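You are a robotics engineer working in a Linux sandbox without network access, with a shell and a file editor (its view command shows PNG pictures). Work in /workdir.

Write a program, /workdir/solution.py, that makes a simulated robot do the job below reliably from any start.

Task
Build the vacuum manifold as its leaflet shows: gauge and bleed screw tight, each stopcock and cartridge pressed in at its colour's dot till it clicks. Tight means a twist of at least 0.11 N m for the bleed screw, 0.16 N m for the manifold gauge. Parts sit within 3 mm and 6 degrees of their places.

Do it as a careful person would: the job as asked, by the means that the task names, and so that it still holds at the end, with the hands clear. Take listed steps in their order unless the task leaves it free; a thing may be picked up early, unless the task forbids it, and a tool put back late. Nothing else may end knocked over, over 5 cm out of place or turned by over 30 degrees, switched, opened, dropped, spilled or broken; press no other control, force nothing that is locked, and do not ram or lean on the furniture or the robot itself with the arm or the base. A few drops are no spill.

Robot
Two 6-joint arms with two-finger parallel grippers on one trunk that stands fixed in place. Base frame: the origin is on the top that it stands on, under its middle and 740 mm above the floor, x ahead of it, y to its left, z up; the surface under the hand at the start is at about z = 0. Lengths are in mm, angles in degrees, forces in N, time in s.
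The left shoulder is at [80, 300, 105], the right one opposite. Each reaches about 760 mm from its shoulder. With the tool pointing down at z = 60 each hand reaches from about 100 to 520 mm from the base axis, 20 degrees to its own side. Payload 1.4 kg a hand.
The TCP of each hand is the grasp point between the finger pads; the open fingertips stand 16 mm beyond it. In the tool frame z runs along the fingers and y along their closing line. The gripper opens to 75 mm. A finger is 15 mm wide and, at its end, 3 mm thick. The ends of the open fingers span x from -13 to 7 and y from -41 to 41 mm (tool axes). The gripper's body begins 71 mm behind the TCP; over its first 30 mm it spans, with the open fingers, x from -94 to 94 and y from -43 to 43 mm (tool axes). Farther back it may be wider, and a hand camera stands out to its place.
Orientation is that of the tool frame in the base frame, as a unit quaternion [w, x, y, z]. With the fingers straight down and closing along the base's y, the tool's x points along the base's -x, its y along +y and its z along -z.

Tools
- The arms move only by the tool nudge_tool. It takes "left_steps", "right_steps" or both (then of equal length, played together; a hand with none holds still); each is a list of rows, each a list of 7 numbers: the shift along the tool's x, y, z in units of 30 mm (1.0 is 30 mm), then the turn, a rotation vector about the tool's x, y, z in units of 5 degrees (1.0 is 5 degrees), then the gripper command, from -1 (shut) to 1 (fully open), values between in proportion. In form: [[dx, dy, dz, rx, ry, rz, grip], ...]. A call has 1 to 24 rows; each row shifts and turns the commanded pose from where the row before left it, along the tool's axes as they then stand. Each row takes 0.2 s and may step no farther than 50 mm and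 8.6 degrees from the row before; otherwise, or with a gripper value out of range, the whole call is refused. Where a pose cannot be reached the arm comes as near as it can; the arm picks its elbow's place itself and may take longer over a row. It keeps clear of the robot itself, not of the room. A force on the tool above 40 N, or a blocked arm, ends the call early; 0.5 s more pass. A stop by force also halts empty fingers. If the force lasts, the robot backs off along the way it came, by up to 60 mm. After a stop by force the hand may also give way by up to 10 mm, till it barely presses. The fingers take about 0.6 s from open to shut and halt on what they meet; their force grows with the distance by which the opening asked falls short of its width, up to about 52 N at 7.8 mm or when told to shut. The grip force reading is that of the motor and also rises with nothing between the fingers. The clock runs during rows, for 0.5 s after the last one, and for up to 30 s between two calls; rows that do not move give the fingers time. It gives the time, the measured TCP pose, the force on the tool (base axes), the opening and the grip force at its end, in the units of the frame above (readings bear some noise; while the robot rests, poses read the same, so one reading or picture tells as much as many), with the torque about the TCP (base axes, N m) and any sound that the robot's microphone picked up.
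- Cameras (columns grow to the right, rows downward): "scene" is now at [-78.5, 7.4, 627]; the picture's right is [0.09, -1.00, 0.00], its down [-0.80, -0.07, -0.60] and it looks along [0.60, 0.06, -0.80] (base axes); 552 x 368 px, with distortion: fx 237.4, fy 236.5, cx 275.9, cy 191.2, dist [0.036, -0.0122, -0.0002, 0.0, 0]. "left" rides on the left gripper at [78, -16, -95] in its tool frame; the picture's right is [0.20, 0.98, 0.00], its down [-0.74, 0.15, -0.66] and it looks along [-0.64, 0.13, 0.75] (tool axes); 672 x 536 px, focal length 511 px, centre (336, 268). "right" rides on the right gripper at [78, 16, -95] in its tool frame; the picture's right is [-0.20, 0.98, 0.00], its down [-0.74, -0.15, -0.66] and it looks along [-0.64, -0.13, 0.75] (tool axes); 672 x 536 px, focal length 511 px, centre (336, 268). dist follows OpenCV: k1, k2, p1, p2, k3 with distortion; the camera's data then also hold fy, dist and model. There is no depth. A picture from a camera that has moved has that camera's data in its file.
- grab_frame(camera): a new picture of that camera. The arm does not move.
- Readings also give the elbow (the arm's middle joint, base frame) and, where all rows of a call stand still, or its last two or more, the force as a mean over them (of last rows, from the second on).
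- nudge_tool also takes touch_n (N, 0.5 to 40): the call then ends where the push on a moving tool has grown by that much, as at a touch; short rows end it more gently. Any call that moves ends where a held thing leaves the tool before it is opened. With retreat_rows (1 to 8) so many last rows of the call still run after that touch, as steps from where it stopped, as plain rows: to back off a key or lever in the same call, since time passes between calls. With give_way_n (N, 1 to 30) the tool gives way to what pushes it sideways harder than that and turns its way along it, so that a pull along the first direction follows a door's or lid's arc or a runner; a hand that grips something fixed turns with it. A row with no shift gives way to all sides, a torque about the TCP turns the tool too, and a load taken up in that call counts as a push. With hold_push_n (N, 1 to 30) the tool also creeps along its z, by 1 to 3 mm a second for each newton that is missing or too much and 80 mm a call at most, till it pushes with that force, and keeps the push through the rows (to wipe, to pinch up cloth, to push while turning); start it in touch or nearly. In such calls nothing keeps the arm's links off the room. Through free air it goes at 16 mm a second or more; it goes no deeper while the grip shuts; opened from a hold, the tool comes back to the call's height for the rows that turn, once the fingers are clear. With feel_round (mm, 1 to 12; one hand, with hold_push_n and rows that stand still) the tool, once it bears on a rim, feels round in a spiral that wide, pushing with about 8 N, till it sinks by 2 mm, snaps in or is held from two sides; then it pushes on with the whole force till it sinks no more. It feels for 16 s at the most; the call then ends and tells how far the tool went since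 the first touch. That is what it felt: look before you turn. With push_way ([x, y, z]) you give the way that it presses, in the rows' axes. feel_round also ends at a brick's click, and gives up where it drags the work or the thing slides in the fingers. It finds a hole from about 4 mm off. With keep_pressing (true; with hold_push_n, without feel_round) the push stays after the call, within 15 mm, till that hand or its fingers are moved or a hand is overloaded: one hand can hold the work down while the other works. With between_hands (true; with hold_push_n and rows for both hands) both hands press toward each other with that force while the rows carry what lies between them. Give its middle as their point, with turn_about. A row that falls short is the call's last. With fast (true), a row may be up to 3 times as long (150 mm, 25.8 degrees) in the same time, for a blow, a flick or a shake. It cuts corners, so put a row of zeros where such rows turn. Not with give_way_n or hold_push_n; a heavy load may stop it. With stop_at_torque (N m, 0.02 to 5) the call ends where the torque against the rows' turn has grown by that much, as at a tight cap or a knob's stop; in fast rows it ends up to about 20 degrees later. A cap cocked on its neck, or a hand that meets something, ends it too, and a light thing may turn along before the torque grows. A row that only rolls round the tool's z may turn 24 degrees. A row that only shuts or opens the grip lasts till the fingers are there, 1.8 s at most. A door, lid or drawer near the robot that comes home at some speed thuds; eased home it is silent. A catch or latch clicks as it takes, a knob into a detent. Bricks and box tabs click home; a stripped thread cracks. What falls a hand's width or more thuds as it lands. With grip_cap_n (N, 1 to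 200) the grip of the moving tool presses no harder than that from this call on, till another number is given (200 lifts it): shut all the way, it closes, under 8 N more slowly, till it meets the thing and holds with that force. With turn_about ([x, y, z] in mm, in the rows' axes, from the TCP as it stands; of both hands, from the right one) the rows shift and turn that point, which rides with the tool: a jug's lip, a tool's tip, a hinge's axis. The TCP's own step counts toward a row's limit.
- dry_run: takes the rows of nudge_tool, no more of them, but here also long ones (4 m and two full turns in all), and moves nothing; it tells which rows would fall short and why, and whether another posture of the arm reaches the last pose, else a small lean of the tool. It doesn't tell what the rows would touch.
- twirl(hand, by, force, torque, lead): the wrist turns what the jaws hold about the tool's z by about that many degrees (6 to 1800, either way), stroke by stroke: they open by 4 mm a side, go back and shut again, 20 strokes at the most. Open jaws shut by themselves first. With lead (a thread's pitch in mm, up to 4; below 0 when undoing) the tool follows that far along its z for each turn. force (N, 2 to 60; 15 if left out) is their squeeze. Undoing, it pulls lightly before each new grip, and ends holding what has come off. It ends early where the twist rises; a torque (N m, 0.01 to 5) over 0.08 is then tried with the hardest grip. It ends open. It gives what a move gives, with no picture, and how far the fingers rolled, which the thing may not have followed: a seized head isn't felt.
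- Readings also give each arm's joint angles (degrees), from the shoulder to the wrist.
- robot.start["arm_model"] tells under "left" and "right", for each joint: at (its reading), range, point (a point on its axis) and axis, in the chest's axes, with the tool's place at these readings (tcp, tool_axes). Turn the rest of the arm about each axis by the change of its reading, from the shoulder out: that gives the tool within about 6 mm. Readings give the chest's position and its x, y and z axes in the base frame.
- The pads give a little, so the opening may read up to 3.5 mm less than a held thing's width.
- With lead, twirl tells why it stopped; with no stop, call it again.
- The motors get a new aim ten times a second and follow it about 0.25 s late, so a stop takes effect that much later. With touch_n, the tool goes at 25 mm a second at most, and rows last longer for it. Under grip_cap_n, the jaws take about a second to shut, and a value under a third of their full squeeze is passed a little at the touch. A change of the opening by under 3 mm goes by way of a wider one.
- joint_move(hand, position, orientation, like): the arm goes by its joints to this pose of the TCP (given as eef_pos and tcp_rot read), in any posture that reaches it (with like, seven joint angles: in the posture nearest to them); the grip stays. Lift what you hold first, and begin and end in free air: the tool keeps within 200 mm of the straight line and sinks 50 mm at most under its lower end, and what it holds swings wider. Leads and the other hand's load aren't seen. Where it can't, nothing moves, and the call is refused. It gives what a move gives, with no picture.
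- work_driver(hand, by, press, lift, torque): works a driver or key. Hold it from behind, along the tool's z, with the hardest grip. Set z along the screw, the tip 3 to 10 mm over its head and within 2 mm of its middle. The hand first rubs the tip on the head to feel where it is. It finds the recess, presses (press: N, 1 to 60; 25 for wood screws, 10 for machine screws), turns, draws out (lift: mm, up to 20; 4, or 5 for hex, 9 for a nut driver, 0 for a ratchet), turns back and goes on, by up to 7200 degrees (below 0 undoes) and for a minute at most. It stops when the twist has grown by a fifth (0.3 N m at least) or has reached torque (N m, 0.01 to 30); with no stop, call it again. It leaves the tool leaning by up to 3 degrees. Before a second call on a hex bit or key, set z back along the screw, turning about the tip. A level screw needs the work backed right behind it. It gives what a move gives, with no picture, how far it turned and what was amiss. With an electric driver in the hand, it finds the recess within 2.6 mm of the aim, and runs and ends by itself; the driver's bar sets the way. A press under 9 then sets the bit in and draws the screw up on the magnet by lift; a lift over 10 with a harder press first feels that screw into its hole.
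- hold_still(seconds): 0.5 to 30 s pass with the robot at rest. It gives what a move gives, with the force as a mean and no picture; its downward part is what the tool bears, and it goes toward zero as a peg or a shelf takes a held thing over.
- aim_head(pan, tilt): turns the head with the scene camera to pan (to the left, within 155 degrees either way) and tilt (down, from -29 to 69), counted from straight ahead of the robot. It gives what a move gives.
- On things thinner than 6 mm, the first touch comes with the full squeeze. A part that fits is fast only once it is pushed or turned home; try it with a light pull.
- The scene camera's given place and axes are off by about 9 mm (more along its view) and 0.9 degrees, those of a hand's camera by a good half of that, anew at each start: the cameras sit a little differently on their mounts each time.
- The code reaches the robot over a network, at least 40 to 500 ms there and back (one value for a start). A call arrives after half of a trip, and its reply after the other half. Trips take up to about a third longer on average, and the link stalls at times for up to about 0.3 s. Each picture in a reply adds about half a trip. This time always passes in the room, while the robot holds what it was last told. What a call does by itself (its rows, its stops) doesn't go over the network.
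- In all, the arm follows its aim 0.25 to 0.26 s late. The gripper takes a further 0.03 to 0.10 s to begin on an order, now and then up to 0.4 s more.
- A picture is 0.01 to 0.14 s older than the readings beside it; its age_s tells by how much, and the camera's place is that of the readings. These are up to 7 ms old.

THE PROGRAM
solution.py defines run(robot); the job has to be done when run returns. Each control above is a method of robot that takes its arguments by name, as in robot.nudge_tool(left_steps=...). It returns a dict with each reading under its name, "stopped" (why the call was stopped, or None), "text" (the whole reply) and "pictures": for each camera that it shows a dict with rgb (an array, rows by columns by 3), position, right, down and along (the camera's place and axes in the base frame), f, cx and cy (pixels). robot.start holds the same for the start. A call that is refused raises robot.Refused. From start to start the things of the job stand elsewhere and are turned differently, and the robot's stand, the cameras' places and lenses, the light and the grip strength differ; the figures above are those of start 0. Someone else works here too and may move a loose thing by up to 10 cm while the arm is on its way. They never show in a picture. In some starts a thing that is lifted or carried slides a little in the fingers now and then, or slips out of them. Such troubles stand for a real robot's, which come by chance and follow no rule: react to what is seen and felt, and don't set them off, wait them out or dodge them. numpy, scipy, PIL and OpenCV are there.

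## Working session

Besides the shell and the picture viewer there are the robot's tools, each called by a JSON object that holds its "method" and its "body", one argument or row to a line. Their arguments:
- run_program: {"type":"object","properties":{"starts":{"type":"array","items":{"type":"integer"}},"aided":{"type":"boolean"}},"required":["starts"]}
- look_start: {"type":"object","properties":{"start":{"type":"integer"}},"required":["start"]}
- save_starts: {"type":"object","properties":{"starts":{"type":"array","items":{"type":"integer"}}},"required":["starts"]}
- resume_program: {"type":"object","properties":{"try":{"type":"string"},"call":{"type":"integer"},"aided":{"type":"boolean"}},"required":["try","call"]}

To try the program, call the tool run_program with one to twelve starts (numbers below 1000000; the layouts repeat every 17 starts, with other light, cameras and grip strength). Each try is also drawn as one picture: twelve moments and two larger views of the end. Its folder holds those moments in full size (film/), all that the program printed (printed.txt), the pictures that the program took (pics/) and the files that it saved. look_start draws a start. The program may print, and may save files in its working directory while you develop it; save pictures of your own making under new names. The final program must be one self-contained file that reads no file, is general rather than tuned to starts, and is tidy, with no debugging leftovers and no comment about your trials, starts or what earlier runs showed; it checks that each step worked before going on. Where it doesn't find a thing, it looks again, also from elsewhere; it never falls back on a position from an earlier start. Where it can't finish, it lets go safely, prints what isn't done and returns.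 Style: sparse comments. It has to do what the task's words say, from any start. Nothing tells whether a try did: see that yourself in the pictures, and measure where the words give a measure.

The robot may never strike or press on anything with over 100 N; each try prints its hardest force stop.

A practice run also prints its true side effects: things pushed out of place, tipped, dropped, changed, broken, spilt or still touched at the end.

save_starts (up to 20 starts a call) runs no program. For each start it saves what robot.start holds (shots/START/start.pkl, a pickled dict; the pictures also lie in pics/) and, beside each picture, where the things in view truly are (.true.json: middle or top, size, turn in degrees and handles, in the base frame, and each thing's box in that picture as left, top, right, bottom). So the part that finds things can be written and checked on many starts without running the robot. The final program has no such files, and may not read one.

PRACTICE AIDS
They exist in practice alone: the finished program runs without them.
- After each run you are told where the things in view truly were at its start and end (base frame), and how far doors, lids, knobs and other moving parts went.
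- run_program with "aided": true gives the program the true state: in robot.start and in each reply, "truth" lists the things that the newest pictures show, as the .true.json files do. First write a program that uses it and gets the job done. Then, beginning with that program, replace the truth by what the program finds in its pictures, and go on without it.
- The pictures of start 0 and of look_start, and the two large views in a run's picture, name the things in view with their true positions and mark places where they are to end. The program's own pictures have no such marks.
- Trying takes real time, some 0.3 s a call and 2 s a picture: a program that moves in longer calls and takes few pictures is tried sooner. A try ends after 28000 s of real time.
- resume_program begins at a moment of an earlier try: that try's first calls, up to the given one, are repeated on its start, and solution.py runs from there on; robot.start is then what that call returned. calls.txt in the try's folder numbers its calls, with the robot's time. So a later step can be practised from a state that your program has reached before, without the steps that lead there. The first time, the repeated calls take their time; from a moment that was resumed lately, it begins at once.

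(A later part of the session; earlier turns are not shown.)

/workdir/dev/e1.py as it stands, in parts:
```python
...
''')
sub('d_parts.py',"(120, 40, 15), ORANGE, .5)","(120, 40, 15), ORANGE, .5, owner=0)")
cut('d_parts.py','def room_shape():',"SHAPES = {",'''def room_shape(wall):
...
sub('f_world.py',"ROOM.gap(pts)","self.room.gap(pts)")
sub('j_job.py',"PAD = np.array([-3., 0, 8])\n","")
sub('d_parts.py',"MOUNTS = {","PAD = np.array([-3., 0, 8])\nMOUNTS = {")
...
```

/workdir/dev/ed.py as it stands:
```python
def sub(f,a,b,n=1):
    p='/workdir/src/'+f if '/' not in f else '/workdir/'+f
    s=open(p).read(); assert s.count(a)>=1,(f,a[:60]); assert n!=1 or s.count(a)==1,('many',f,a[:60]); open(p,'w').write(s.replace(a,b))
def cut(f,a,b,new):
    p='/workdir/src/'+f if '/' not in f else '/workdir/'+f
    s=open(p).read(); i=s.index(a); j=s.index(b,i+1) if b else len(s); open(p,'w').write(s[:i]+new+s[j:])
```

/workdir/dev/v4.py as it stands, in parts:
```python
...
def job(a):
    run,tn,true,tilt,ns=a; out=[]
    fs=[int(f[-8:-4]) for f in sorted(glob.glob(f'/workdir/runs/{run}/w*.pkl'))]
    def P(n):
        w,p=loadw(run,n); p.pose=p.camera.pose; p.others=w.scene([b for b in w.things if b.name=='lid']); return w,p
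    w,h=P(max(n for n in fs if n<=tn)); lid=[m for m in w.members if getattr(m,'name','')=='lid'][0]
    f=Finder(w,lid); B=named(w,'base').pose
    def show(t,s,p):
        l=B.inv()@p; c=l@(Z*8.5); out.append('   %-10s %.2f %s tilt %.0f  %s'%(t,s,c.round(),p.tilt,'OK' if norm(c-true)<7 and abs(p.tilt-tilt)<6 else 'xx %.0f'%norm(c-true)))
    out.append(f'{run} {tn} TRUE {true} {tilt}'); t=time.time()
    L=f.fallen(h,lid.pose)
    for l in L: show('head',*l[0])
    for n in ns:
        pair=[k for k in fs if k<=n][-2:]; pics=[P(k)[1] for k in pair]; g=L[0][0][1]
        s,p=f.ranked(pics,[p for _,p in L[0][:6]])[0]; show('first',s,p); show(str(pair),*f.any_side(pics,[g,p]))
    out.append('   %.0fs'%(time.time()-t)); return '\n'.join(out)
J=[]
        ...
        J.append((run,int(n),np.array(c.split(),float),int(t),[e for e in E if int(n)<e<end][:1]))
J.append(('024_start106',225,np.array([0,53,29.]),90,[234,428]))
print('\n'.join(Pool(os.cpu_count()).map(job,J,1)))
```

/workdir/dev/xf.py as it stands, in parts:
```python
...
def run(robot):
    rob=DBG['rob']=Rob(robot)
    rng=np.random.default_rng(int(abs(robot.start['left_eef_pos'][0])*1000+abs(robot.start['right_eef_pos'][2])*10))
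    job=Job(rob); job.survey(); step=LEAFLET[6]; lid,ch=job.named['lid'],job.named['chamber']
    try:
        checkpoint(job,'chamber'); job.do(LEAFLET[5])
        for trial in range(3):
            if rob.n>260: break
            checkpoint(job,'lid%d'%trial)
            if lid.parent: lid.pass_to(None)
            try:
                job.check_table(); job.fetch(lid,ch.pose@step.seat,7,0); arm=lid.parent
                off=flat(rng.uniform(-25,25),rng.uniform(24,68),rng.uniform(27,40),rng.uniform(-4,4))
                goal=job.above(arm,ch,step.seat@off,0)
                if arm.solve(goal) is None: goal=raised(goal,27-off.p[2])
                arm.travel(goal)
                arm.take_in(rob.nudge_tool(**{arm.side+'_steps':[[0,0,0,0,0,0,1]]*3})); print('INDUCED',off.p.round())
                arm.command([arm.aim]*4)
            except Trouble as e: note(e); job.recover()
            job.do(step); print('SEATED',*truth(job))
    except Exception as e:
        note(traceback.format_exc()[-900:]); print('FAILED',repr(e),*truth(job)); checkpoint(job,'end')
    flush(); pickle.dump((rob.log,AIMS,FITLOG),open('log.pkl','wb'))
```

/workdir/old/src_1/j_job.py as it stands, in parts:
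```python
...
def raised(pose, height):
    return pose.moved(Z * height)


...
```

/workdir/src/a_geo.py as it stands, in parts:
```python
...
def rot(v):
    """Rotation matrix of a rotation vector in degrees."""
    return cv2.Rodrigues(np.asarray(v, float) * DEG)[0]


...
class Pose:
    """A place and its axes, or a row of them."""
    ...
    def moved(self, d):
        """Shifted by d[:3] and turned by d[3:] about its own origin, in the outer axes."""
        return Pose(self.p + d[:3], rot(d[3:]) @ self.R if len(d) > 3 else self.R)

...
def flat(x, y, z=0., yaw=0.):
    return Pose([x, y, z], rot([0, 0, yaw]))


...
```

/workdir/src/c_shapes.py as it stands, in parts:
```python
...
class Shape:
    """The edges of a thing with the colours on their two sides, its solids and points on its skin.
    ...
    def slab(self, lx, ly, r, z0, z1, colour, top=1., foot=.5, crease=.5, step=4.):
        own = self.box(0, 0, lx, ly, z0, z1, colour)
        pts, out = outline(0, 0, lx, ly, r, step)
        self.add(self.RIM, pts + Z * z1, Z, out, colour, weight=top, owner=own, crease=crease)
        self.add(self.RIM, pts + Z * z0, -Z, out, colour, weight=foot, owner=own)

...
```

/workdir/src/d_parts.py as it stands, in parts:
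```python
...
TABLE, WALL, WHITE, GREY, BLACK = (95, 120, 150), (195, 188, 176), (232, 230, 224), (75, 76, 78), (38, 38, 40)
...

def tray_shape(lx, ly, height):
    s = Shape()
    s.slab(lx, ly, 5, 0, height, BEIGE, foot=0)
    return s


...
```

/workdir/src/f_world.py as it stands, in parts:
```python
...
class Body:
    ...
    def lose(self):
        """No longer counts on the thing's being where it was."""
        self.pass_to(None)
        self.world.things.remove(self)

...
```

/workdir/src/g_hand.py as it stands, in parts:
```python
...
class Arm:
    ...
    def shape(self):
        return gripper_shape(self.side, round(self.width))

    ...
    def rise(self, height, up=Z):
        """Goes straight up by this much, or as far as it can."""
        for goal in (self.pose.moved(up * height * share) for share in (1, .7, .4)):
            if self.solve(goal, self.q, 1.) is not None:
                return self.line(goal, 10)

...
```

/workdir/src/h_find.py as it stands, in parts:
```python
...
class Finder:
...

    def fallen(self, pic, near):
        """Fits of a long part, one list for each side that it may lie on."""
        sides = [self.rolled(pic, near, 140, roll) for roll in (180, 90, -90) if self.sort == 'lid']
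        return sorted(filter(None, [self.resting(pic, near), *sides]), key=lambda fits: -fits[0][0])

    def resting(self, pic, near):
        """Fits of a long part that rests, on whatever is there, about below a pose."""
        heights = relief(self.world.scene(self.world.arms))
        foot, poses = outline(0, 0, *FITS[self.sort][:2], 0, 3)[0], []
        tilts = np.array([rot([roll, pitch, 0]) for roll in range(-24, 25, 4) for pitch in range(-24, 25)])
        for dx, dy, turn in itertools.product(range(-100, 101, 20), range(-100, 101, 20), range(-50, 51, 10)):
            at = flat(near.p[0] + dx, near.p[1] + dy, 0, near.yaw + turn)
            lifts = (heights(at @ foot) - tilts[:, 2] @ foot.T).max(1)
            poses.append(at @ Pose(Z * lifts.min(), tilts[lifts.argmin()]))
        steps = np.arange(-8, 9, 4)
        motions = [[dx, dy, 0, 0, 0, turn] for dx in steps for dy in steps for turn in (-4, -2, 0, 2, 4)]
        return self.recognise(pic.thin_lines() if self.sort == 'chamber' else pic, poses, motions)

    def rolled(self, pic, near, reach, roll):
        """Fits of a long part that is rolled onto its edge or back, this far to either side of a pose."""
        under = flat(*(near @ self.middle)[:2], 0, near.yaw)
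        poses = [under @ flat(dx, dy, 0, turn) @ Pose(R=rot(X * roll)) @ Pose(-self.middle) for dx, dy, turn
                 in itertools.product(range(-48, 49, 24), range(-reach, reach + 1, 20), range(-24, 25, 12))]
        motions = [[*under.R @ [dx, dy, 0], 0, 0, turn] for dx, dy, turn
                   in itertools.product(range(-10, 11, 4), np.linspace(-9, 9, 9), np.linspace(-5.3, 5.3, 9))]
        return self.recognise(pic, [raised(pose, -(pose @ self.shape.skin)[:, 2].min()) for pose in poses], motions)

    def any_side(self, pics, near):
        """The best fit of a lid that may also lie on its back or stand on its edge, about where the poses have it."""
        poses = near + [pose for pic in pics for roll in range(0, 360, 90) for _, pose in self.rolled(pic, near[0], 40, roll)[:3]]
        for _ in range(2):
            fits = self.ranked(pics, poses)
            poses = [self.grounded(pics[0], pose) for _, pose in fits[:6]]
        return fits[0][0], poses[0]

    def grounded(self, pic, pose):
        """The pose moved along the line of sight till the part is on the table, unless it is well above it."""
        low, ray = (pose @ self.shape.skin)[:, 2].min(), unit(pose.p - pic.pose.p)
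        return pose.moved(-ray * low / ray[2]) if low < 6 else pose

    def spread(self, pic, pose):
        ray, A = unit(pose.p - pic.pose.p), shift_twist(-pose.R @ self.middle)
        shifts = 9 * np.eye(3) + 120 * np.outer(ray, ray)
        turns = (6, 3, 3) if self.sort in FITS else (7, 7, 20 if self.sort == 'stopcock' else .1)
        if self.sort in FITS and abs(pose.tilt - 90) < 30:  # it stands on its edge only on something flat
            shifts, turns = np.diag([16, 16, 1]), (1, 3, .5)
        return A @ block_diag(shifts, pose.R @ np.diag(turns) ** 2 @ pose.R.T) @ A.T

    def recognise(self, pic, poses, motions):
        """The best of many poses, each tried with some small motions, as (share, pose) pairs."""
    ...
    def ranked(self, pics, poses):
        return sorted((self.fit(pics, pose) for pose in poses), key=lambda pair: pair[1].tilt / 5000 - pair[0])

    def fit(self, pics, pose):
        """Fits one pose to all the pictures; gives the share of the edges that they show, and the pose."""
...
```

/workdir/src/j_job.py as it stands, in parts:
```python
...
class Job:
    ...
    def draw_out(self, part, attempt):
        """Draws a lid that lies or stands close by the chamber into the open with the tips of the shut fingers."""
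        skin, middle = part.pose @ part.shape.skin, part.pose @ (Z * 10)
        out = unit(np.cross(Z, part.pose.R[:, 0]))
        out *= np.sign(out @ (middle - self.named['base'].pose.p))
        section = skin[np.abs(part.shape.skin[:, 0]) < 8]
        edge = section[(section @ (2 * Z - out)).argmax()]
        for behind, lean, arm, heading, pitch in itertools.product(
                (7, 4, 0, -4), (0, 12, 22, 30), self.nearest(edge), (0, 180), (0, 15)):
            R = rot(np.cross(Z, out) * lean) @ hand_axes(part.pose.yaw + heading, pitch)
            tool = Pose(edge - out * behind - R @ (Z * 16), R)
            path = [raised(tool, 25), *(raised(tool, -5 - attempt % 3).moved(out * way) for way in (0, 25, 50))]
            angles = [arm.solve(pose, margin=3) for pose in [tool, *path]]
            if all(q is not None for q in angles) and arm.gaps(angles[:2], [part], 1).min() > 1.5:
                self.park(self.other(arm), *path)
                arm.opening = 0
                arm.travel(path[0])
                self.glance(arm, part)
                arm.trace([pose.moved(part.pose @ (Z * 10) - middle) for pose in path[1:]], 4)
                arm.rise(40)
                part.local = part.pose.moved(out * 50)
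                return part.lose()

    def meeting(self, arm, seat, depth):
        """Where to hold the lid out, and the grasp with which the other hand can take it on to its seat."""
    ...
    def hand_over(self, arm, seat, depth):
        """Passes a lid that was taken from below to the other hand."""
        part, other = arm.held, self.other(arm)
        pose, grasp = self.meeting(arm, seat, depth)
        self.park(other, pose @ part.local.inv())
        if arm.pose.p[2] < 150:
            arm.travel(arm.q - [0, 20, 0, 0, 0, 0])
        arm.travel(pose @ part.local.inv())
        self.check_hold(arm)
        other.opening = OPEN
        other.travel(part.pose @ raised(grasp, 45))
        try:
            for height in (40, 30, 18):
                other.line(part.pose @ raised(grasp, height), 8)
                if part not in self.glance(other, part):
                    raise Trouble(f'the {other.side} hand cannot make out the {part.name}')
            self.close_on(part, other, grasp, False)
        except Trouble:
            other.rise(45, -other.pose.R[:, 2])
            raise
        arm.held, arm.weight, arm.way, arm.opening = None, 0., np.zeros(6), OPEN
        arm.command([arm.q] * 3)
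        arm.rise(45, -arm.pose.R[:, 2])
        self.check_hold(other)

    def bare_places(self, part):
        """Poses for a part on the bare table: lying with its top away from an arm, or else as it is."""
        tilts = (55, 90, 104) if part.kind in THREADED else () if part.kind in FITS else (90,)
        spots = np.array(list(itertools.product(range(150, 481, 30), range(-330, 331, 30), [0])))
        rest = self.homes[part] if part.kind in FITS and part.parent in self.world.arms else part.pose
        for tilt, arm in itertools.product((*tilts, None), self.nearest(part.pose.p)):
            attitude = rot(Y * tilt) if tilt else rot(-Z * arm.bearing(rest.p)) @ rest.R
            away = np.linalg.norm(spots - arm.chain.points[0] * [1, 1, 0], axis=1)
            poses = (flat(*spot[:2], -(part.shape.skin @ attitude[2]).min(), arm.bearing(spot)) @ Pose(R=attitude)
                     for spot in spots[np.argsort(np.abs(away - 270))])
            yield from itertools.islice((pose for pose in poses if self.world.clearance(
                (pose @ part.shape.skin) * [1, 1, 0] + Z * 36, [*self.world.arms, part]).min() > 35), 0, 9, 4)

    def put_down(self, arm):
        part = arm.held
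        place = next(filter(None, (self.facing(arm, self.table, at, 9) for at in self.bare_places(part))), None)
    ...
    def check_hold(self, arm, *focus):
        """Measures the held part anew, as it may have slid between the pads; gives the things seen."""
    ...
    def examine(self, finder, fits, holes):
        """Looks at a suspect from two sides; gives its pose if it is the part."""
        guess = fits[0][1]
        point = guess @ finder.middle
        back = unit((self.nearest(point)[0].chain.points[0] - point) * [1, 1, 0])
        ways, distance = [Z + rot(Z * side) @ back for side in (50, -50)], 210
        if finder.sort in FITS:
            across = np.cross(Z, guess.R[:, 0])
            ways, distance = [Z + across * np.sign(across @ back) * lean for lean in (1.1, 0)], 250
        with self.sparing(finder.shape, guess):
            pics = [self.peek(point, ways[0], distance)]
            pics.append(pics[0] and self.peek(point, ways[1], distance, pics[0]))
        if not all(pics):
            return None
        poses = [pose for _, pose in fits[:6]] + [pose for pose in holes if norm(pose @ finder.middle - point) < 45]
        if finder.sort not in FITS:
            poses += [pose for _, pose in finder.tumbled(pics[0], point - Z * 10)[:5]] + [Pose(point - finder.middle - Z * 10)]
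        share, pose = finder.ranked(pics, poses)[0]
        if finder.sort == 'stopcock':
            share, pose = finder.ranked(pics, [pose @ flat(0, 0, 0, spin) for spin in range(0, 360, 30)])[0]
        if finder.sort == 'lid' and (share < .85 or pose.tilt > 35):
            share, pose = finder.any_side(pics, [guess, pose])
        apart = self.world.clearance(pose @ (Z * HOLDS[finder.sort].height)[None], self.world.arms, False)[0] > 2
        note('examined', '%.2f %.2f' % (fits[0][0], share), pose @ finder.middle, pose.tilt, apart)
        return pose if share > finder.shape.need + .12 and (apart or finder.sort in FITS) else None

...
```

View /workdir/v/a.png

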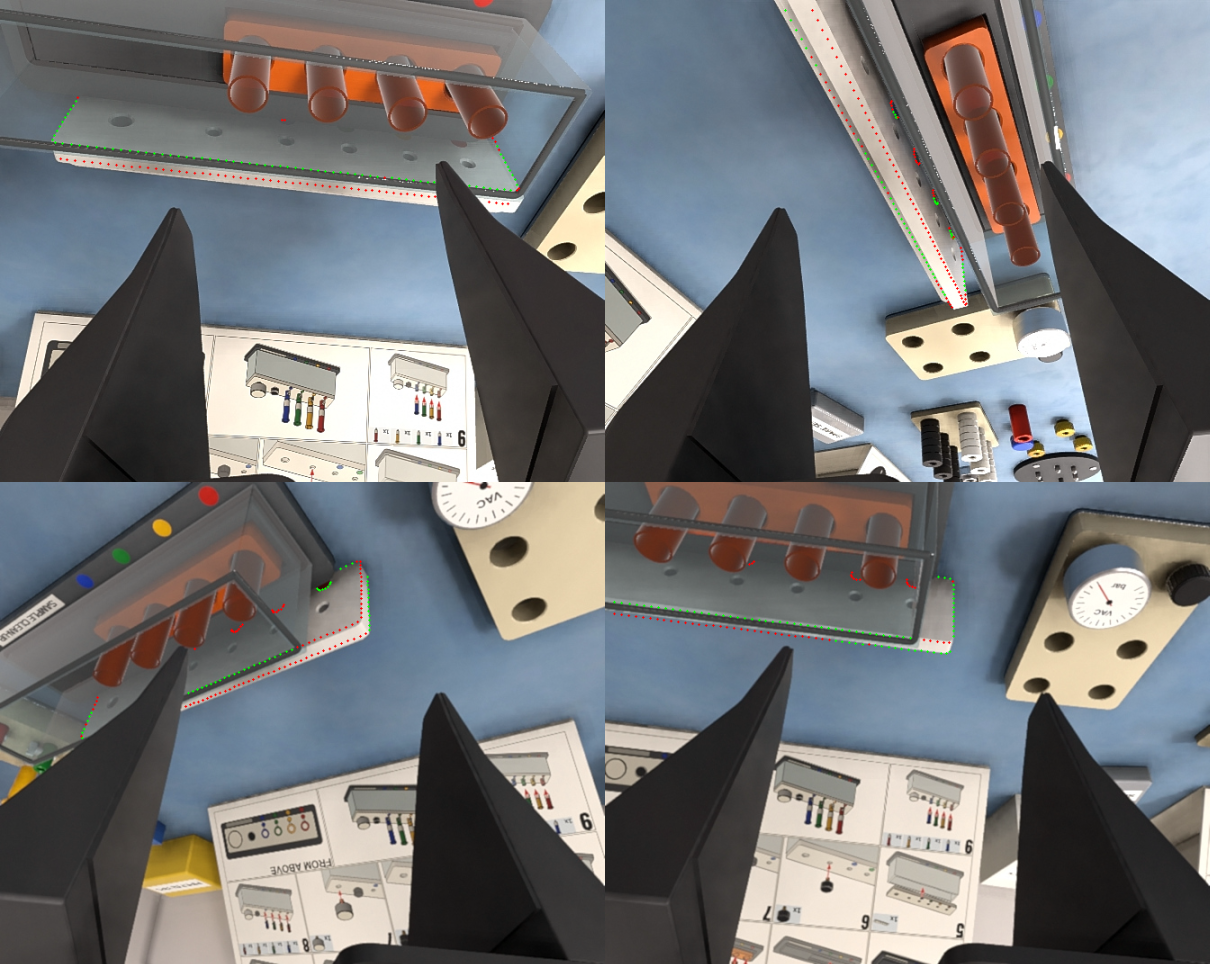

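```bash
cd /workdir && python - <<'E'
import sys; sys.path.insert(0,'dev')
from ed import *
sub('d_parts.py','''def tray_shape(''','''def lid_outline():
    s = Shape()
    s.slab(250, 58, 4, 7, 17, WHITE, foot=1, crease=0)
    s.slab(239, 47, 1, 0, 7, WHITE, top=0, foot=1, crease=0)
    return s


def tray_shape(''')
cut('h_find.py','    def fallen','    def resting','''    def fallen(self, pic, near):
        """Fits of a long part, one list for each side that it may lie on."""
        upright = self.resting(pic, near)
        if self.sort != 'lid':
            yield upright
            return
        sides = filter(None, [upright, self.rolled(pic, near, 140, 180)])
        yield from sorted(sides, key=lambda fits: fits[0][1].tilt / 1000 - fits[0][0])
        yield self.on_edge([pic], near, 100)

''')
cut('h_find.py','    def rolled','    def spread','''    def rolled(self, pic, near, reach, roll):
        """Fits of a long part that lies on the table rolled by this angle, this far to either side of a pose."""
        under = flat(*(near @ self.middle)[:2], 0, near.yaw)
        poses = [under @ flat(dx, dy, 0, turn) @ Pose(R=rot(X * roll)) @ Pose(-self.middle) for dx, dy, turn
                 in itertools.product(range(-48, 49, 24), range(-reach, reach + 1, 20), range(-24, 25, 12))]
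        motions = [[*under.R @ [dx, dy, 0], 0, 0, turn] for dx, dy, turn
                   in itertools.product(range(-10, 11, 4), np.linspace(-9, 9, 9), np.linspace(-5.3, 5.3, 9))]
        fits = self.recognise(pic, [raised(pose, -(pose @ self.shape.skin)[:, 2].min()) for pose in poses], motions)
        return [(share, pose) for share, pose in fits if abs(pose.tilt - abs(roll)) < 25]

    def on_edge(self, pics, near, reach):
        """Fits of a lid that stands on its long edge, where little but its outline shows."""
        plain = copy.copy(self)
        plain.shape = lid_outline()
        return plain.ranked(pics, [pose for pic in pics for roll in (90, -90)
                                   for _, pose in plain.rolled(pic, near, reach, roll)[:3]])

    def any_side(self, pics, near):
        """The best fit of a lid that may also lie on its back or stand on its edge, about where the poses have it."""
        poses = near + [pose for pic in pics for roll in (0, 180) for _, pose in self.rolled(pic, near[0], 40, roll)[:3]]
        fits = self.ranked(pics, poses)
        if fits[0][0] < .72:
            fits += self.on_edge(pics, near[0], 40)
        return max(fits, key=lambda fit: fit[0])

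''')
sub('j_job.py',"if finder.sort == 'lid' and (share < .85 or pose.tilt > 35):","if finder.sort == 'lid' and (share < .8 or abs(pose.tilt - 90) < 55):")
sub('j_job.py',"(7, 4, 0, -4), (0, 12, 22, 30)","(7, 4, 0, -4, -12, -20), (0, 12, 22, 30)")
sub('j_job.py','''                part.local = part.pose.moved(out * 50)
                return part.lose()
''','''                part.local = part.pose.moved(out * 50)
                break
        part.lose()
''')
sub('j_job.py','''        arm.rise(45, -arm.pose.R[:, 2])
        self.check_hold(other)
''','''        self.homes[part] = flat(*self.homes[part].p[:2], 0, self.homes[part].yaw)
        arm.rise(45, -arm.pose.R[:, 2])
        self.check_hold(other)
''')
sub('j_job.py','''[*self.world.arms, part]).min() > 35), 0, 9, 4)
''','''[*self.world.arms, part]).min() > 35), 0, 9, 4)
        if rest is self.homes.get(part) and part.parent:
            yield rest
''')
sub('dev/v4.py','''    L=f.fallen(h,lid.pose)
''','''    L=list(filter(None,itertools.islice(f.fallen(h,lid.pose),3 if tilt==90 else 2)))
''')
sub('dev/v4.py',"g=L[0][0][1]","L=L[-1:] if tilt==90 else L; g=L[0][0][1]")
sub('dev/v4.py',"np.array([0,53,29.]),90,[234,428]))","np.array([-21,56,29.]),90,[234,428,242])); J=[j for j in J[::-1] if f'{j[0][-2:]}:{j[1]}' in sys.argv[1:]]")
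E
time OMP_NUM_THREADS=1 python dev/v4.py 06:225 17:92 20:110 22:96 22:115 25:124 21:117
```

```text
024_start106 225 TRUE [-21.  56.  29.] 90
   head       0.65 [-21.  45.  41.] tilt 28  xx 17
   head       0.67 [-31.  69.  12.] tilt 157  xx 24
   head       0.98 [-22.  54.  28.] tilt 89  OK
   first      0.46 [-22.  56.  26.] tilt 89  OK
   [231, 234] 0.59 [-21.  48.  29.] tilt 89  xx 8
   first      0.41 [-22.  54.  29.] tilt 92  OK
   [425, 428] 0.86 [-22.  49.  27.] tilt 90  OK
   first      0.46 [-22.  54.  30.] tilt 80  xx 3
   [237, 242] 0.89 [-21.  49.  30.] tilt 90  OK
   91s
026_start25 124 TRUE [-7. 97.  9.] 180
   head       1.00 [ -6. 100.  10.] tilt 173  xx 3
   head       0.62 [ -6. 109.  -9.] tilt 1  xx 22
   first      0.86 [-5. 99.  8.] tilt 179  OK
   [130, 133] 0.86 [-5. 99.  8.] tilt 179  OK
   29s
026_start22 115 TRUE [ 20. 114.  14.] 169
   head       0.78 [ 18. 117.  10.] tilt 169  OK
   head       0.51 [ 10. 126.  -9.] tilt 4  xx 28
   first      0.96 [ 19. 115.  14.] tilt 168  OK
   [121, 124] 0.96 [ 19. 115.  14.] tilt 168  OK
   24s
026_start22 96 TRUE [ 5. 78. 15.] 171
   head       0.79 [ 3. 75. 16.] tilt 173  OK
   head       0.63 [ 4. 78.  8.] tilt 17  xx 7
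   first      0.90 [ 5. 78. 15.] tilt 171  OK
   [102, 105] 0.90 [ 5. 78. 15.] tilt 171  OK
   28s
026_start21 117 TRUE [ -8. 100.   9.] 180
   head       0.91 [-10.  98.  12.] tilt 172  xx 4
   head       0.63 [-10. 106.  -2.] tilt 10  xx 13
   first      0.83 [-10.  99.   8.] tilt 179  OK
   [123, 127] 0.83 [-10.  99.   8.] tilt 179  OK
   25s
026_start20 110 TRUE [12. 60. 15.] 17
   head       0.80 [10. 55. 22.] tilt 175  xx 9
   head       0.62 [11. 62. 12.] tilt 16  OK
   first      0.84 [10. 60. 14.] tilt 171  xx 2
   [116, 120] 0.93 [11. 60. 15.] tilt 17  OK
   25s
026_start17 92 TRUE [-16.  88.  10.] 5
   head       0.80 [-16.  83.  23.] tilt 169  xx 14
   head       0.56 [-14.  93.   8.] tilt 4  OK
   first      0.64 [-16.  94.   8.] tilt 168  xx 7
   [98, 103]  0.94 [-14.  90.  10.] tilt 5  OK
   28s
real	2m13.414s
user	4m6.375s
sys	0m1.185s
```

```bash
cd /workdir && python - <<'E'
import sys; sys.path.insert(0,'dev')
from ed import *
sub('j_job.py',"if finder.sort == 'lid' and (share < .8 or abs(pose.tilt - 90) < 55):","if finder.sort == 'lid' and (share < .85 or pose.tilt > 35):")
sub('h_find.py',"        return max(fits, key=lambda fit: fit[0])\n","        return max(fits, key=lambda fit: fit[0] + .08 * (fit[1].tilt < 35))  # upright, it has to show its dots as well\n")
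E
ls dev/xf.py; sed -i 's/if rob.n>260: break/if rob.n>190: break/' dev/xf.py; cat dev/build.py; V=1 timeout 200 python dev/dry3.py "range(0,1)" 2>&1 | tail -5; python dev/build.py X=xf.py
```

```text
dev/xf.py
import sys,glob,os
o=dict(RESUME=None,FROM=None,UNTIL=None,SAVE=1,X=None)
o.update(a.split('=') for a in sys.argv[1:])
s=''.join(open(f).read() for f in sorted(glob.glob('/workdir/src/*.py')))
if o['RESUME']:
    r,c=o['RESUME'].split(':'); o['RESUME']=glob.glob(f'/workdir/runs/{r}/ck_{c}.pkl')[0]
    for l in open(os.path.dirname(o['RESUME'])+'/notes.txt'):
        if l.startswith('== '+c.replace('_',' ')): print(l)
s+='\n\n'+''.join(f'{k}={(int(v) if str(v).isdigit() else v)!r}\n' for k,v in o.items() if k!='X')+open('/workdir/dev/harness.py').read()
if o['X']: s+='\n'+open('/workdir/dev/'+o['X']).read()
open('/workdir/solution.py','w').write(s); compile(s,'s','exec')
     meeting -28.432862338947803 [330.   0. 280.] [   0.   -127.28  127.28] [-39.91  -0.    23.86] [178.25  -0.   -25.05]
     route 48 13.810911762607198
     route 58 1.678702279864055
     route 85 -0.40671192482369634
0 nearback 3s li:l180
```

{"method": "run_program", "body": {
  "starts": [17,18,19,20,21,22,24,25],
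  "aided": true
}}

```text
start 17: the program ran to its end; ended at 528 s after 215 calls; force stops 0; side effects: none; picture: runs/027_start17/film.png
truly, at the start (base frame, mm): manifold base middle [305.0, -50.0, 9.0], turned -85.0 degrees; vial insert middle [210.0, -82.0, 9.0], turned -96.0 degrees; amber vial middle [286.0, 241.0, 32.0], turned -87.0 degrees; amber vial middle [289.0, 189.0, 32.0], turned -87.0 degrees; amber vial middle [334.0, 244.0, 32.0], turned -87.0 degrees; amber vial middle [336.0, 192.0, 32.0], turned -87.0 degrees; manifold chamber middle [515.0, 83.0, 37.0], turned -86.0 degrees; manifold lid middle [428.0, 7.0, 9.0], turned -89.0 degrees; bleed screw middle [222.0, 238.0, 26.0], turned -87.0 degrees; manifold gauge middle [225.0, 186.0, 33.0], turned -87.0 degrees; red stopcock middle [375.0, -288.0, 31.0], turned -114.0 degrees; yellow stopcock middle [295.0, -251.0, 31.0], turned -114.0 degrees; green stopcock middle [415.0, -306.0, 31.0], turned -114.0 degrees; blue stopcock middle [335.0, -270.0, 31.0], turned -114.0 degrees; red cartridge middle [319.0, -315.0, 40.0], turned -114.0 degrees; yellow cartridge middle [399.0, -351.0, 40.0], turned -114.0 degrees
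truly, at the end (base frame, mm): manifold base middle [305.0, -50.0, 9.0], turned -85.0 degrees; vial insert middle [210.0, -82.0, 9.0], turned -96.0 degrees; amber vial middle [286.0, 241.0, 32.0], turned -87.0 degrees; amber vial middle [289.0, 189.0, 32.0], turned -87.0 degrees; amber vial middle [334.0, 244.0, 32.0], turned -87.0 degrees; amber vial middle [336.0, 192.0, 32.0], turned -87.0 degrees; manifold chamber middle [305.0, -50.0, 48.0], turned -85.0 degrees; manifold lid middle [305.0, -49.0, 87.0], turned -85.0 degrees; bleed screw middle [222.0, 238.0, 26.0], turned -87.0 degrees; manifold gauge middle [225.0, 186.0, 33.0], turned -87.0 degrees; red stopcock middle [375.0, -288.0, 31.0], turned -114.0 degrees; yellow stopcock middle [295.0, -251.0, 31.0], turned -114.0 degrees; green stopcock middle [415.0, -306.0, 31.0], turned -114.0 degrees; blue stopcock middle [335.0, -270.0, 31.0], turned -114.0 degrees; red cartridge middle [319.0, -315.0, 40.0], turned -114.0 degrees; yellow cartridge middle [399.0, -351.0, 40.0], turned -114.0 degrees
[95] INDUCED [-11.  60.  30.]
[100] TRUE [-19.  76.  10.] tilt 5 yaw -81.0
[111] FOUND lid [-18.  76.   9.] 5
[118] no grasp for the lid; trying again
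[122] TRUE [-35. 118.   9.] tilt 0 yaw -62.0
[131] FOUND lid [-34. 118.   9.] 0
[157] SEATED [-0. -0. 87.] tilt 0 yaw -85.0
[172] INDUCED [-5. 26. 36.]
[178] TRUE [-5. 27. 94.] tilt 0 yaw -82.0
[187] FOUND lid [-5. 27. 94.] 0
[215] SEATED [-1. -0. 87.] tilt 0 yaw -85.0

start 18: the program ran to its end; ended at 561 s after 273 calls; force stops 0; side effects: none; picture: runs/027_start18/film.png
truly, at the start (base frame, mm): manifold base middle [295.0, -52.0, 9.0], turned -91.0 degrees; vial insert middle [185.0, -59.0, 9.0], turned -79.0 degrees; amber vial middle [280.0, 239.0, 32.0], turned -126.0 degrees; amber vial middle [250.0, 197.0, 32.0], turned -126.0 degrees; amber vial middle [319.0, 211.0, 32.0], turned -126.0 degrees; amber vial middle [289.0, 169.0, 32.0], turned -126.0 degrees; manifold chamber middle [499.0, -116.0, 37.0], turned -91.0 degrees; manifold lid middle [395.0, -51.0, 9.0], turned -86.0 degrees; bleed screw middle [228.0, 276.0, 26.0], turned -126.0 degrees; manifold gauge middle [198.0, 234.0, 33.0], turned -126.0 degrees; red stopcock middle [345.0, -290.0, 31.0], turned -102.0 degrees; yellow stopcock middle [259.0, -271.0, 31.0], turned -102.0 degrees; green stopcock middle [387.0, -299.0, 31.0], turned -102.0 degrees; blue stopcock middle [302.0, -280.0, 31.0], turned -102.0 degrees; red cartridge middle [296.0, -328.0, 40.0], turned -102.0 degrees; yellow cartridge middle [382.0, -347.0, 40.0], turned -102.0 degrees
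truly, at the end (base frame, mm): manifold base middle [295.0, -52.0, 9.0], turned -91.0 degrees; vial insert middle [185.0, -59.0, 9.0], turned -79.0 degrees; amber vial middle [280.0, 239.0, 32.0], turned -126.0 degrees; amber vial middle [250.0, 197.0, 32.0], turned -126.0 degrees; amber vial middle [319.0, 211.0, 32.0], turned -126.0 degrees; amber vial middle [289.0, 169.0, 32.0], turned -126.0 degrees; manifold chamber middle [294.0, -53.0, 48.0], turned -91.0 degrees; manifold lid middle [295.0, -53.0, 87.0], turned -91.0 degrees; bleed screw middle [228.0, 276.0, 26.0], turned -126.0 degrees; manifold gauge middle [198.0, 234.0, 33.0], turned -126.0 degrees; red stopcock middle [345.0, -290.0, 31.0], turned -102.0 degrees; yellow stopcock middle [259.0, -271.0, 31.0], turned -102.0 degrees; green stopcock middle [387.0, -299.0, 31.0], turned -102.0 degrees; blue stopcock middle [302.0, -280.0, 31.0], turned -102.0 degrees; red cartridge middle [296.0, -328.0, 40.0], turned -102.0 degrees; yellow cartridge middle [382.0, -347.0, 40.0], turned -102.0 degrees
[87] INDUCED [14. 33. 32.]
[93] TRUE [ 27. 110.   9.] tilt 180 yaw -105.0
[102] FOUND lid [ 23. 111.   8.] 179
[207] the lid does not go in; trying again
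[213] the left arm cannot reach [295. -89. 130.]; trying again
[218] the left arm cannot reach [295. -89. 130.]; trying again
[223] the left arm cannot reach [295. -89. 130.]; trying again
[234] TRUE [-48. 125.   9.] tilt 0 yaw -98.0
[243] FOUND lid [-52. 125.   8.] 0
[273] SEATED [ 4.  0. 87.] tilt 0 yaw -91.0

start 19: the program ran to its end; ended at 487 s after 225 calls; force stops 0; side effects: none; picture: runs/027_start19/film.png
truly, at the start (base frame, mm): manifold base middle [260.0, 24.0, 9.0], turned -91.0 degrees; vial insert middle [159.0, -46.0, 9.0], turned -71.0 degrees; amber vial middle [302.0, 333.0, 32.0], turned -88.0 degrees; amber vial middle [304.0, 281.0, 32.0], turned -88.0 degrees; amber vial middle [350.0, 335.0, 32.0], turned -88.0 degrees; amber vial middle [352.0, 283.0, 32.0], turned -88.0 degrees; manifold chamber middle [460.0, 10.0, 37.0], turned -87.0 degrees; manifold lid middle [367.0, 80.0, 9.0], turned -85.0 degrees; bleed screw middle [238.0, 331.0, 26.0], turned -88.0 degrees; manifold gauge middle [240.0, 279.0, 33.0], turned -88.0 degrees; red stopcock middle [270.0, -219.0, 31.0], turned -110.0 degrees; yellow stopcock middle [187.0, -189.0, 31.0], turned -110.0 degrees; green stopcock middle [311.0, -234.0, 31.0], turned -110.0 degrees; blue stopcock middle [228.0, -204.0, 31.0], turned -110.0 degrees; red cartridge middle [216.0, -251.0, 40.0], turned -110.0 degrees; yellow cartridge middle [299.0, -281.0, 40.0], turned -110.0 degrees
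truly, at the end (base frame, mm): manifold base middle [260.0, 24.0, 9.0], turned -91.0 degrees; vial insert middle [159.0, -46.0, 9.0], turned -71.0 degrees; amber vial middle [302.0, 333.0, 32.0], turned -88.0 degrees; amber vial middle [304.0, 281.0, 32.0], turned -88.0 degrees; amber vial middle [350.0, 335.0, 32.0], turned -88.0 degrees; amber vial middle [352.0, 283.0, 32.0], turned -88.0 degrees; manifold chamber middle [260.0, 24.0, 48.0], turned -91.0 degrees; manifold lid middle [259.0, 24.0, 87.0], turned -91.0 degrees; bleed screw middle [238.0, 331.0, 26.0], turned -88.0 degrees; manifold gauge middle [240.0, 279.0, 33.0], turned -88.0 degrees; red stopcock middle [270.0, -219.0, 31.0], turned -110.0 degrees; yellow stopcock middle [187.0, -189.0, 31.0], turned -110.0 degrees; green stopcock middle [311.0, -234.0, 31.0], turned -110.0 degrees; blue stopcock middle [228.0, -204.0, 31.0], turned -110.0 degrees; red cartridge middle [216.0, -251.0, 40.0], turned -110.0 degrees; yellow cartridge middle [299.0, -281.0, 40.0], turned -110.0 degrees
[80] INDUCED [18. 26. 33.]
[86] TRUE [ 10. 112.   9.] tilt 180 yaw -96.0
[95] FOUND lid [ 13. 110.   8.] 179
[147] SEATED [-3.  2. 87.] tilt 0 yaw -91.0
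[162] INDUCED [-1. 60. 28.]
[167] TRUE [-7. 84.  9.] tilt 0 yaw -93.0
[177] FOUND lid [-3. 83.  9.] 0
[182] no grasp for the lid; trying again
[186] TRUE [-10. 123.   9.] tilt 0 yaw -92.0
[196] FOUND lid [ -6. 120.   9.] 0
[225] SEATED [-3.  1. 87.] tilt 0 yaw -91.0

start 20: the program ran to its end; ended at 500 s after 227 calls; force stops 0; side effects: none; picture: runs/027_start20/film.png
truly, at the start (base frame, mm): manifold base middle [297.0, 13.0, 9.0], turned -89.0 degrees; vial insert middle [170.0, -12.0, 9.0], turned -85.0 degrees; amber vial middle [330.0, 324.0, 32.0], turned -63.0 degrees; amber vial middle [354.0, 277.0, 32.0], turned -63.0 degrees; amber vial middle [373.0, 345.0, 32.0], turned -63.0 degrees; amber vial middle [397.0, 299.0, 32.0], turned -63.0 degrees; manifold chamber middle [504.0, 15.0, 37.0], turned -87.0 degrees; manifold lid middle [405.0, 11.0, 9.0], turned -98.0 degrees; bleed screw middle [273.0, 295.0, 26.0], turned -63.0 degrees; manifold gauge middle [297.0, 248.0, 33.0], turned -63.0 degrees; red stopcock middle [317.0, -232.0, 31.0], turned -75.0 degrees; yellow stopcock middle [232.0, -255.0, 31.0], turned -75.0 degrees; green stopcock middle [359.0, -221.0, 31.0], turned -75.0 degrees; blue stopcock middle [274.0, -244.0, 31.0], turned -75.0 degrees; red cartridge middle [291.0, -289.0, 40.0], turned -75.0 degrees; yellow cartridge middle [376.0, -266.0, 40.0], turned -75.0 degrees
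truly, at the end (base frame, mm): manifold base middle [297.0, 13.0, 9.0], turned -89.0 degrees; vial insert middle [170.0, -12.0, 9.0], turned -85.0 degrees; amber vial middle [330.0, 324.0, 32.0], turned -63.0 degrees; amber vial middle [354.0, 277.0, 32.0], turned -63.0 degrees; amber vial middle [373.0, 345.0, 32.0], turned -63.0 degrees; amber vial middle [397.0, 299.0, 32.0], turned -63.0 degrees; manifold chamber middle [298.0, 13.0, 48.0], turned -89.0 degrees; manifold lid middle [298.0, 14.0, 87.0], turned -89.0 degrees; bleed screw middle [273.0, 295.0, 26.0], turned -63.0 degrees; manifold gauge middle [297.0, 248.0, 33.0], turned -63.0 degrees; red stopcock middle [317.0, -232.0, 31.0], turned -75.0 degrees; yellow stopcock middle [232.0, -255.0, 31.0], turned -75.0 degrees; green stopcock middle [359.0, -221.0, 31.0], turned -75.0 degrees; blue stopcock middle [274.0, -244.0, 31.0], turned -75.0 degrees; red cartridge middle [291.0, -289.0, 40.0], turned -75.0 degrees; yellow cartridge middle [376.0, -266.0, 40.0], turned -75.0 degrees
[91] TRUE [ 26. 102.   9.] tilt 0 yaw -102.0
[100] FOUND lid [ 23. 101.   9.] 0
[128] SEATED [ 2.  2. 87.] tilt 0 yaw -89.0
[143] INDUCED [11. 49. 30.]
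[148] TRUE [16. 68. 15.] tilt 168 yaw -90.0
[157] FOUND lid [15. 66. 15.] 167
[164] no grasp for the lid; trying again
[168] TRUE [ 25. 106.   9.] tilt 180 yaw -105.0
[177] FOUND lid [ 24. 104.   9.] 179
[227] SEATED [-1.  2. 87.] tilt 0 yaw -89.0

start 21: the program ran to its end; ended at 534 s after 259 calls; force stops 0; side effects: none; picture: runs/027_start21/film.png
truly, at the start (base frame, mm): manifold base middle [305.0, -53.0, 9.0], turned -87.0 degrees; vial insert middle [197.0, -2.0, 9.0], turned -93.0 degrees; amber vial middle [358.0, 229.0, 32.0], turned -85.0 degrees; amber vial middle [362.0, 177.0, 32.0], turned -85.0 degrees; amber vial middle [406.0, 232.0, 32.0], turned -85.0 degrees; amber vial middle [410.0, 181.0, 32.0], turned -85.0 degrees; manifold chamber middle [520.0, -112.0, 37.0], turned -93.0 degrees; manifold lid middle [412.0, -8.0, 9.0], turned -93.0 degrees; bleed screw middle [294.0, 223.0, 26.0], turned -85.0 degrees; manifold gauge middle [299.0, 172.0, 33.0], turned -85.0 degrees; red stopcock middle [331.0, -252.0, 31.0], turned -75.0 degrees; yellow stopcock middle [246.0, -275.0, 31.0], turned -75.0 degrees; green stopcock middle [373.0, -240.0, 31.0], turned -75.0 degrees; blue stopcock middle [288.0, -263.0, 31.0], turned -75.0 degrees; red cartridge middle [305.0, -309.0, 40.0], turned -75.0 degrees; yellow cartridge middle [390.0, -285.0, 40.0], turned -75.0 degrees
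truly, at the end (base frame, mm): manifold base middle [305.0, -53.0, 9.0], turned -87.0 degrees; vial insert middle [197.0, -2.0, 9.0], turned -93.0 degrees; amber vial middle [358.0, 229.0, 32.0], turned -85.0 degrees; amber vial middle [362.0, 177.0, 32.0], turned -85.0 degrees; amber vial middle [406.0, 232.0, 32.0], turned -85.0 degrees; amber vial middle [410.0, 181.0, 32.0], turned -85.0 degrees; manifold chamber middle [304.0, -53.0, 48.0], turned -86.0 degrees; manifold lid middle [304.0, -53.0, 87.0], turned -86.0 degrees; bleed screw middle [294.0, 223.0, 26.0], turned -85.0 degrees; manifold gauge middle [299.0, 172.0, 33.0], turned -85.0 degrees; red stopcock middle [331.0, -252.0, 31.0], turned -75.0 degrees; yellow stopcock middle [246.0, -275.0, 31.0], turned -75.0 degrees; green stopcock middle [373.0, -240.0, 31.0], turned -75.0 degrees; blue stopcock middle [288.0, -263.0, 31.0], turned -75.0 degrees; red cartridge middle [305.0, -309.0, 40.0], turned -75.0 degrees; yellow cartridge middle [390.0, -285.0, 40.0], turned -75.0 degrees
[49] the chamber has been moved by 93 mm
[49] the way to the chamber has changed; trying again
[108] INDUCED [-8. 31. 38.]
[114] TRUE [-14. 115.   9.] tilt 180 yaw -94.0
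[123] FOUND lid [-14. 117.   8.] 179
[176] SEATED [-1. -3. 87.] tilt 0 yaw -87.0
[192] INDUCED [ 5. 50. 32.]
[198] TRUE [-18. 102.  14.] tilt 175 yaw -65.0
[207] FOUND lid [-18. 104.  14.] 175
[259] SEATED [-0. -3. 87.] tilt 0 yaw -86.0

start 22: the program ran to its end; ended at 673 s after 275 calls; force stops 0; side effects: none; picture: runs/027_start22/film.png
truly, at the start (base frame, mm): manifold base middle [314.0, 25.0, 9.0], turned -91.0 degrees; vial insert middle [197.0, -3.0, 9.0], turned -81.0 degrees; amber vial middle [315.0, 282.0, 32.0], turned -121.0 degrees; amber vial middle [288.0, 237.0, 32.0], turned -121.0 degrees; amber vial middle [356.0, 257.0, 32.0], turned -121.0 degrees; amber vial middle [329.0, 212.0, 32.0], turned -121.0 degrees; manifold chamber middle [498.0, -30.0, 37.0], turned -84.0 degrees; manifold lid middle [412.0, 20.0, 9.0], turned -90.0 degrees; bleed screw middle [260.0, 314.0, 26.0], turned -121.0 degrees; manifold gauge middle [233.0, 270.0, 33.0], turned -121.0 degrees; red stopcock middle [329.0, -241.0, 31.0], turned -104.0 degrees; yellow stopcock middle [243.0, -219.0, 31.0], turned -104.0 degrees; green stopcock middle [371.0, -252.0, 31.0], turned -104.0 degrees; blue stopcock middle [286.0, -230.0, 31.0], turned -104.0 degrees; red cartridge middle [278.0, -278.0, 40.0], turned -104.0 degrees; yellow cartridge middle [364.0, -299.0, 40.0], turned -104.0 degrees
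truly, at the end (base frame, mm): manifold base middle [314.0, 25.0, 9.0], turned -91.0 degrees; vial insert middle [197.0, -3.0, 9.0], turned -81.0 degrees; amber vial middle [315.0, 282.0, 32.0], turned -121.0 degrees; amber vial middle [288.0, 237.0, 32.0], turned -121.0 degrees; amber vial middle [356.0, 257.0, 32.0], turned -121.0 degrees; amber vial middle [329.0, 212.0, 32.0], turned -121.0 degrees; manifold chamber middle [315.0, 24.0, 48.0], turned -91.0 degrees; manifold lid middle [315.0, 25.0, 87.0], turned -91.0 degrees; bleed screw middle [260.0, 314.0, 26.0], turned -121.0 degrees; manifold gauge middle [233.0, 270.0, 33.0], turned -121.0 degrees; red stopcock middle [329.0, -241.0, 31.0], turned -104.0 degrees; yellow stopcock middle [243.0, -219.0, 31.0], turned -104.0 degrees; green stopcock middle [371.0, -252.0, 31.0], turned -104.0 degrees; blue stopcock middle [286.0, -230.0, 31.0], turned -104.0 degrees; red cartridge middle [278.0, -278.0, 40.0], turned -104.0 degrees; yellow cartridge middle [364.0, -299.0, 40.0], turned -104.0 degrees
[91] INDUCED [ 3. 40. 32.]
[96] TRUE [ 3. 81. 14.] tilt 172 yaw -97.0
[105] FOUND lid [ 1. 81. 15.] 171
[155] SEATED [ 1. -0. 87.] tilt 0 yaw -91.0
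[171] INDUCED [-2. 35. 33.]
[177] TRUE [ 1. 72. 14.] tilt 169 yaw -91.0
[186] FOUND lid [-1. 72. 14.] 168
[193] no grasp for the lid; trying again
[198] TRUE [-3. 89.  9.] tilt 180 yaw -85.0
[208] FOUND lid [-5. 89.  9.] 179
[214] no grasp for the lid; trying again
[218] TRUE [ -6. 127.   9.] tilt 180 yaw -87.0
[227] FOUND lid [ -8. 127.   8.] 180
[275] SEATED [ 1.  1. 87.] tilt 0 yaw -91.0

start 24: the program ran to its end; ended at 579 s after 267 calls; force stops 0; side effects: none; picture: runs/027_start24/film.png
truly, at the start (base frame, mm): manifold base middle [314.0, -4.0, 9.0], turned -91.0 degrees; vial insert middle [189.0, 33.0, 9.0], turned -81.0 degrees; amber vial middle [385.0, 273.0, 32.0], turned -104.0 degrees; amber vial middle [372.0, 223.0, 32.0], turned -104.0 degrees; amber vial middle [431.0, 261.0, 32.0], turned -104.0 degrees; amber vial middle [418.0, 211.0, 32.0], turned -104.0 degrees; manifold chamber middle [506.0, 3.0, 37.0], turned -80.0 degrees; manifold lid middle [412.0, -8.0, 9.0], turned -91.0 degrees; bleed screw middle [323.0, 289.0, 26.0], turned -104.0 degrees; manifold gauge middle [310.0, 239.0, 33.0], turned -104.0 degrees; red stopcock middle [292.0, -275.0, 31.0], turned -55.0 degrees; yellow stopcock middle [220.0, -326.0, 31.0], turned -55.0 degrees; green stopcock middle [328.0, -249.0, 31.0], turned -55.0 degrees; blue stopcock middle [256.0, -300.0, 31.0], turned -55.0 degrees; red cartridge middle [287.0, -337.0, 40.0], turned -55.0 degrees; yellow cartridge middle [359.0, -286.0, 40.0], turned -55.0 degrees
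truly, at the end (base frame, mm): manifold base middle [314.0, -4.0, 9.0], turned -91.0 degrees; vial insert middle [189.0, 33.0, 9.0], turned -81.0 degrees; amber vial middle [385.0, 273.0, 32.0], turned -104.0 degrees; amber vial middle [372.0, 223.0, 32.0], turned -104.0 degrees; amber vial middle [431.0, 261.0, 32.0], turned -104.0 degrees; amber vial middle [418.0, 211.0, 32.0], turned -104.0 degrees; manifold chamber middle [315.0, -4.0, 48.0], turned -91.0 degrees; manifold lid middle [315.0, -4.0, 87.0], turned -91.0 degrees; bleed screw middle [323.0, 289.0, 26.0], turned -104.0 degrees; manifold gauge middle [310.0, 239.0, 33.0], turned -104.0 degrees; red stopcock middle [292.0, -275.0, 31.0], turned -55.0 degrees; yellow stopcock middle [220.0, -326.0, 31.0], turned -55.0 degrees; green stopcock middle [328.0, -249.0, 31.0], turned -55.0 degrees; blue stopcock middle [256.0, -300.0, 31.0], turned -55.0 degrees; red cartridge middle [287.0, -337.0, 40.0], turned -55.0 degrees; yellow cartridge middle [359.0, -286.0, 40.0], turned -55.0 degrees
[93] INDUCED [15. 56. 37.]
[98] TRUE [ 12. 101.   9.] tilt 180 yaw -89.0
[107] FOUND lid [ 12. 101.   8.] 179
[161] SEATED [ 0.  1. 87.] tilt 0 yaw -91.0
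[178] INDUCED [-20.  42.  37.]
[183] TRUE [-21.  77.  14.] tilt 171 yaw -94.0
[194] FOUND lid [-21.  77.  15.] 170
[201] no grasp for the lid; trying again
[205] TRUE [-16. 100.   9.] tilt 180 yaw -103.0
[216] FOUND lid [-15. 100.   9.] 179
[267] SEATED [ 0.  1. 87.] tilt 0 yaw -91.0

start 25: the program ran to its end; ended at 562 s after 235 calls; force stops 0; side effects: none; picture: runs/027_start25/film.png
truly, at the start (base frame, mm): manifold base middle [300.0, -24.0, 9.0], turned -91.0 degrees; vial insert middle [182.0, -5.0, 9.0], turned -62.0 degrees; amber vial middle [258.0, 247.0, 32.0], turned -79.0 degrees; amber vial middle [268.0, 196.0, 32.0], turned -79.0 degrees; amber vial middle [305.0, 256.0, 32.0], turned -79.0 degrees; amber vial middle [315.0, 205.0, 32.0], turned -79.0 degrees; manifold chamber middle [517.0, -30.0, 37.0], turned -92.0 degrees; manifold lid middle [411.0, -3.0, 9.0], turned -87.0 degrees; bleed screw middle [195.0, 234.0, 26.0], turned -79.0 degrees; manifold gauge middle [205.0, 183.0, 33.0], turned -79.0 degrees; red stopcock middle [339.0, -227.0, 31.0], turned -107.0 degrees; yellow stopcock middle [255.0, -200.0, 31.0], turned -107.0 degrees; green stopcock middle [381.0, -240.0, 31.0], turned -107.0 degrees; blue stopcock middle [297.0, -213.0, 31.0], turned -107.0 degrees; red cartridge middle [287.0, -261.0, 40.0], turned -107.0 degrees; yellow cartridge middle [371.0, -287.0, 40.0], turned -107.0 degrees
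truly, at the end (base frame, mm): manifold base middle [300.0, -24.0, 9.0], turned -91.0 degrees; vial insert middle [182.0, -5.0, 9.0], turned -62.0 degrees; amber vial middle [258.0, 247.0, 32.0], turned -79.0 degrees; amber vial middle [268.0, 196.0, 32.0], turned -79.0 degrees; amber vial middle [305.0, 256.0, 32.0], turned -79.0 degrees; amber vial middle [315.0, 205.0, 32.0], turned -79.0 degrees; manifold chamber middle [300.0, -24.0, 48.0], turned -91.0 degrees; manifold lid middle [301.0, -24.0, 87.0], turned -91.0 degrees; manifold gauge middle [205.0, 183.0, 33.0], turned -79.0 degrees; red stopcock middle [339.0, -227.0, 31.0], turned -107.0 degrees; yellow stopcock middle [255.0, -200.0, 31.0], turned -107.0 degrees; green stopcock middle [381.0, -240.0, 31.0], turned -107.0 degrees; blue stopcock middle [297.0, -213.0, 31.0], turned -107.0 degrees; red cartridge middle [287.0, -261.0, 40.0], turned -107.0 degrees; yellow cartridge middle [371.0, -287.0, 40.0], turned -107.0 degrees; green cartridge middle [245.0, -247.0, 40.0], turned -107.0 degrees
[91] INDUCED [-2. 33. 28.]
[96] TRUE [-7. 94.  9.] tilt 180 yaw -94.0
[105] FOUND lid [-4. 93.  9.] 179
[159] SEATED [-3.  0. 87.] tilt 0 yaw -91.0
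[174] INDUCED [14. 67. 36.]
[179] TRUE [10. 86.  9.] tilt 0 yaw -90.0
[188] FOUND lid [12. 86.  9.] 0
[195] no grasp for the lid; trying again
[200] TRUE [  9. 131.   9.] tilt 0 yaw -91.0
[209] FOUND lid [ 12. 131.   9.] 0
[235] SEATED [-3.  1. 87.] tilt 0 yaw -91.0
```

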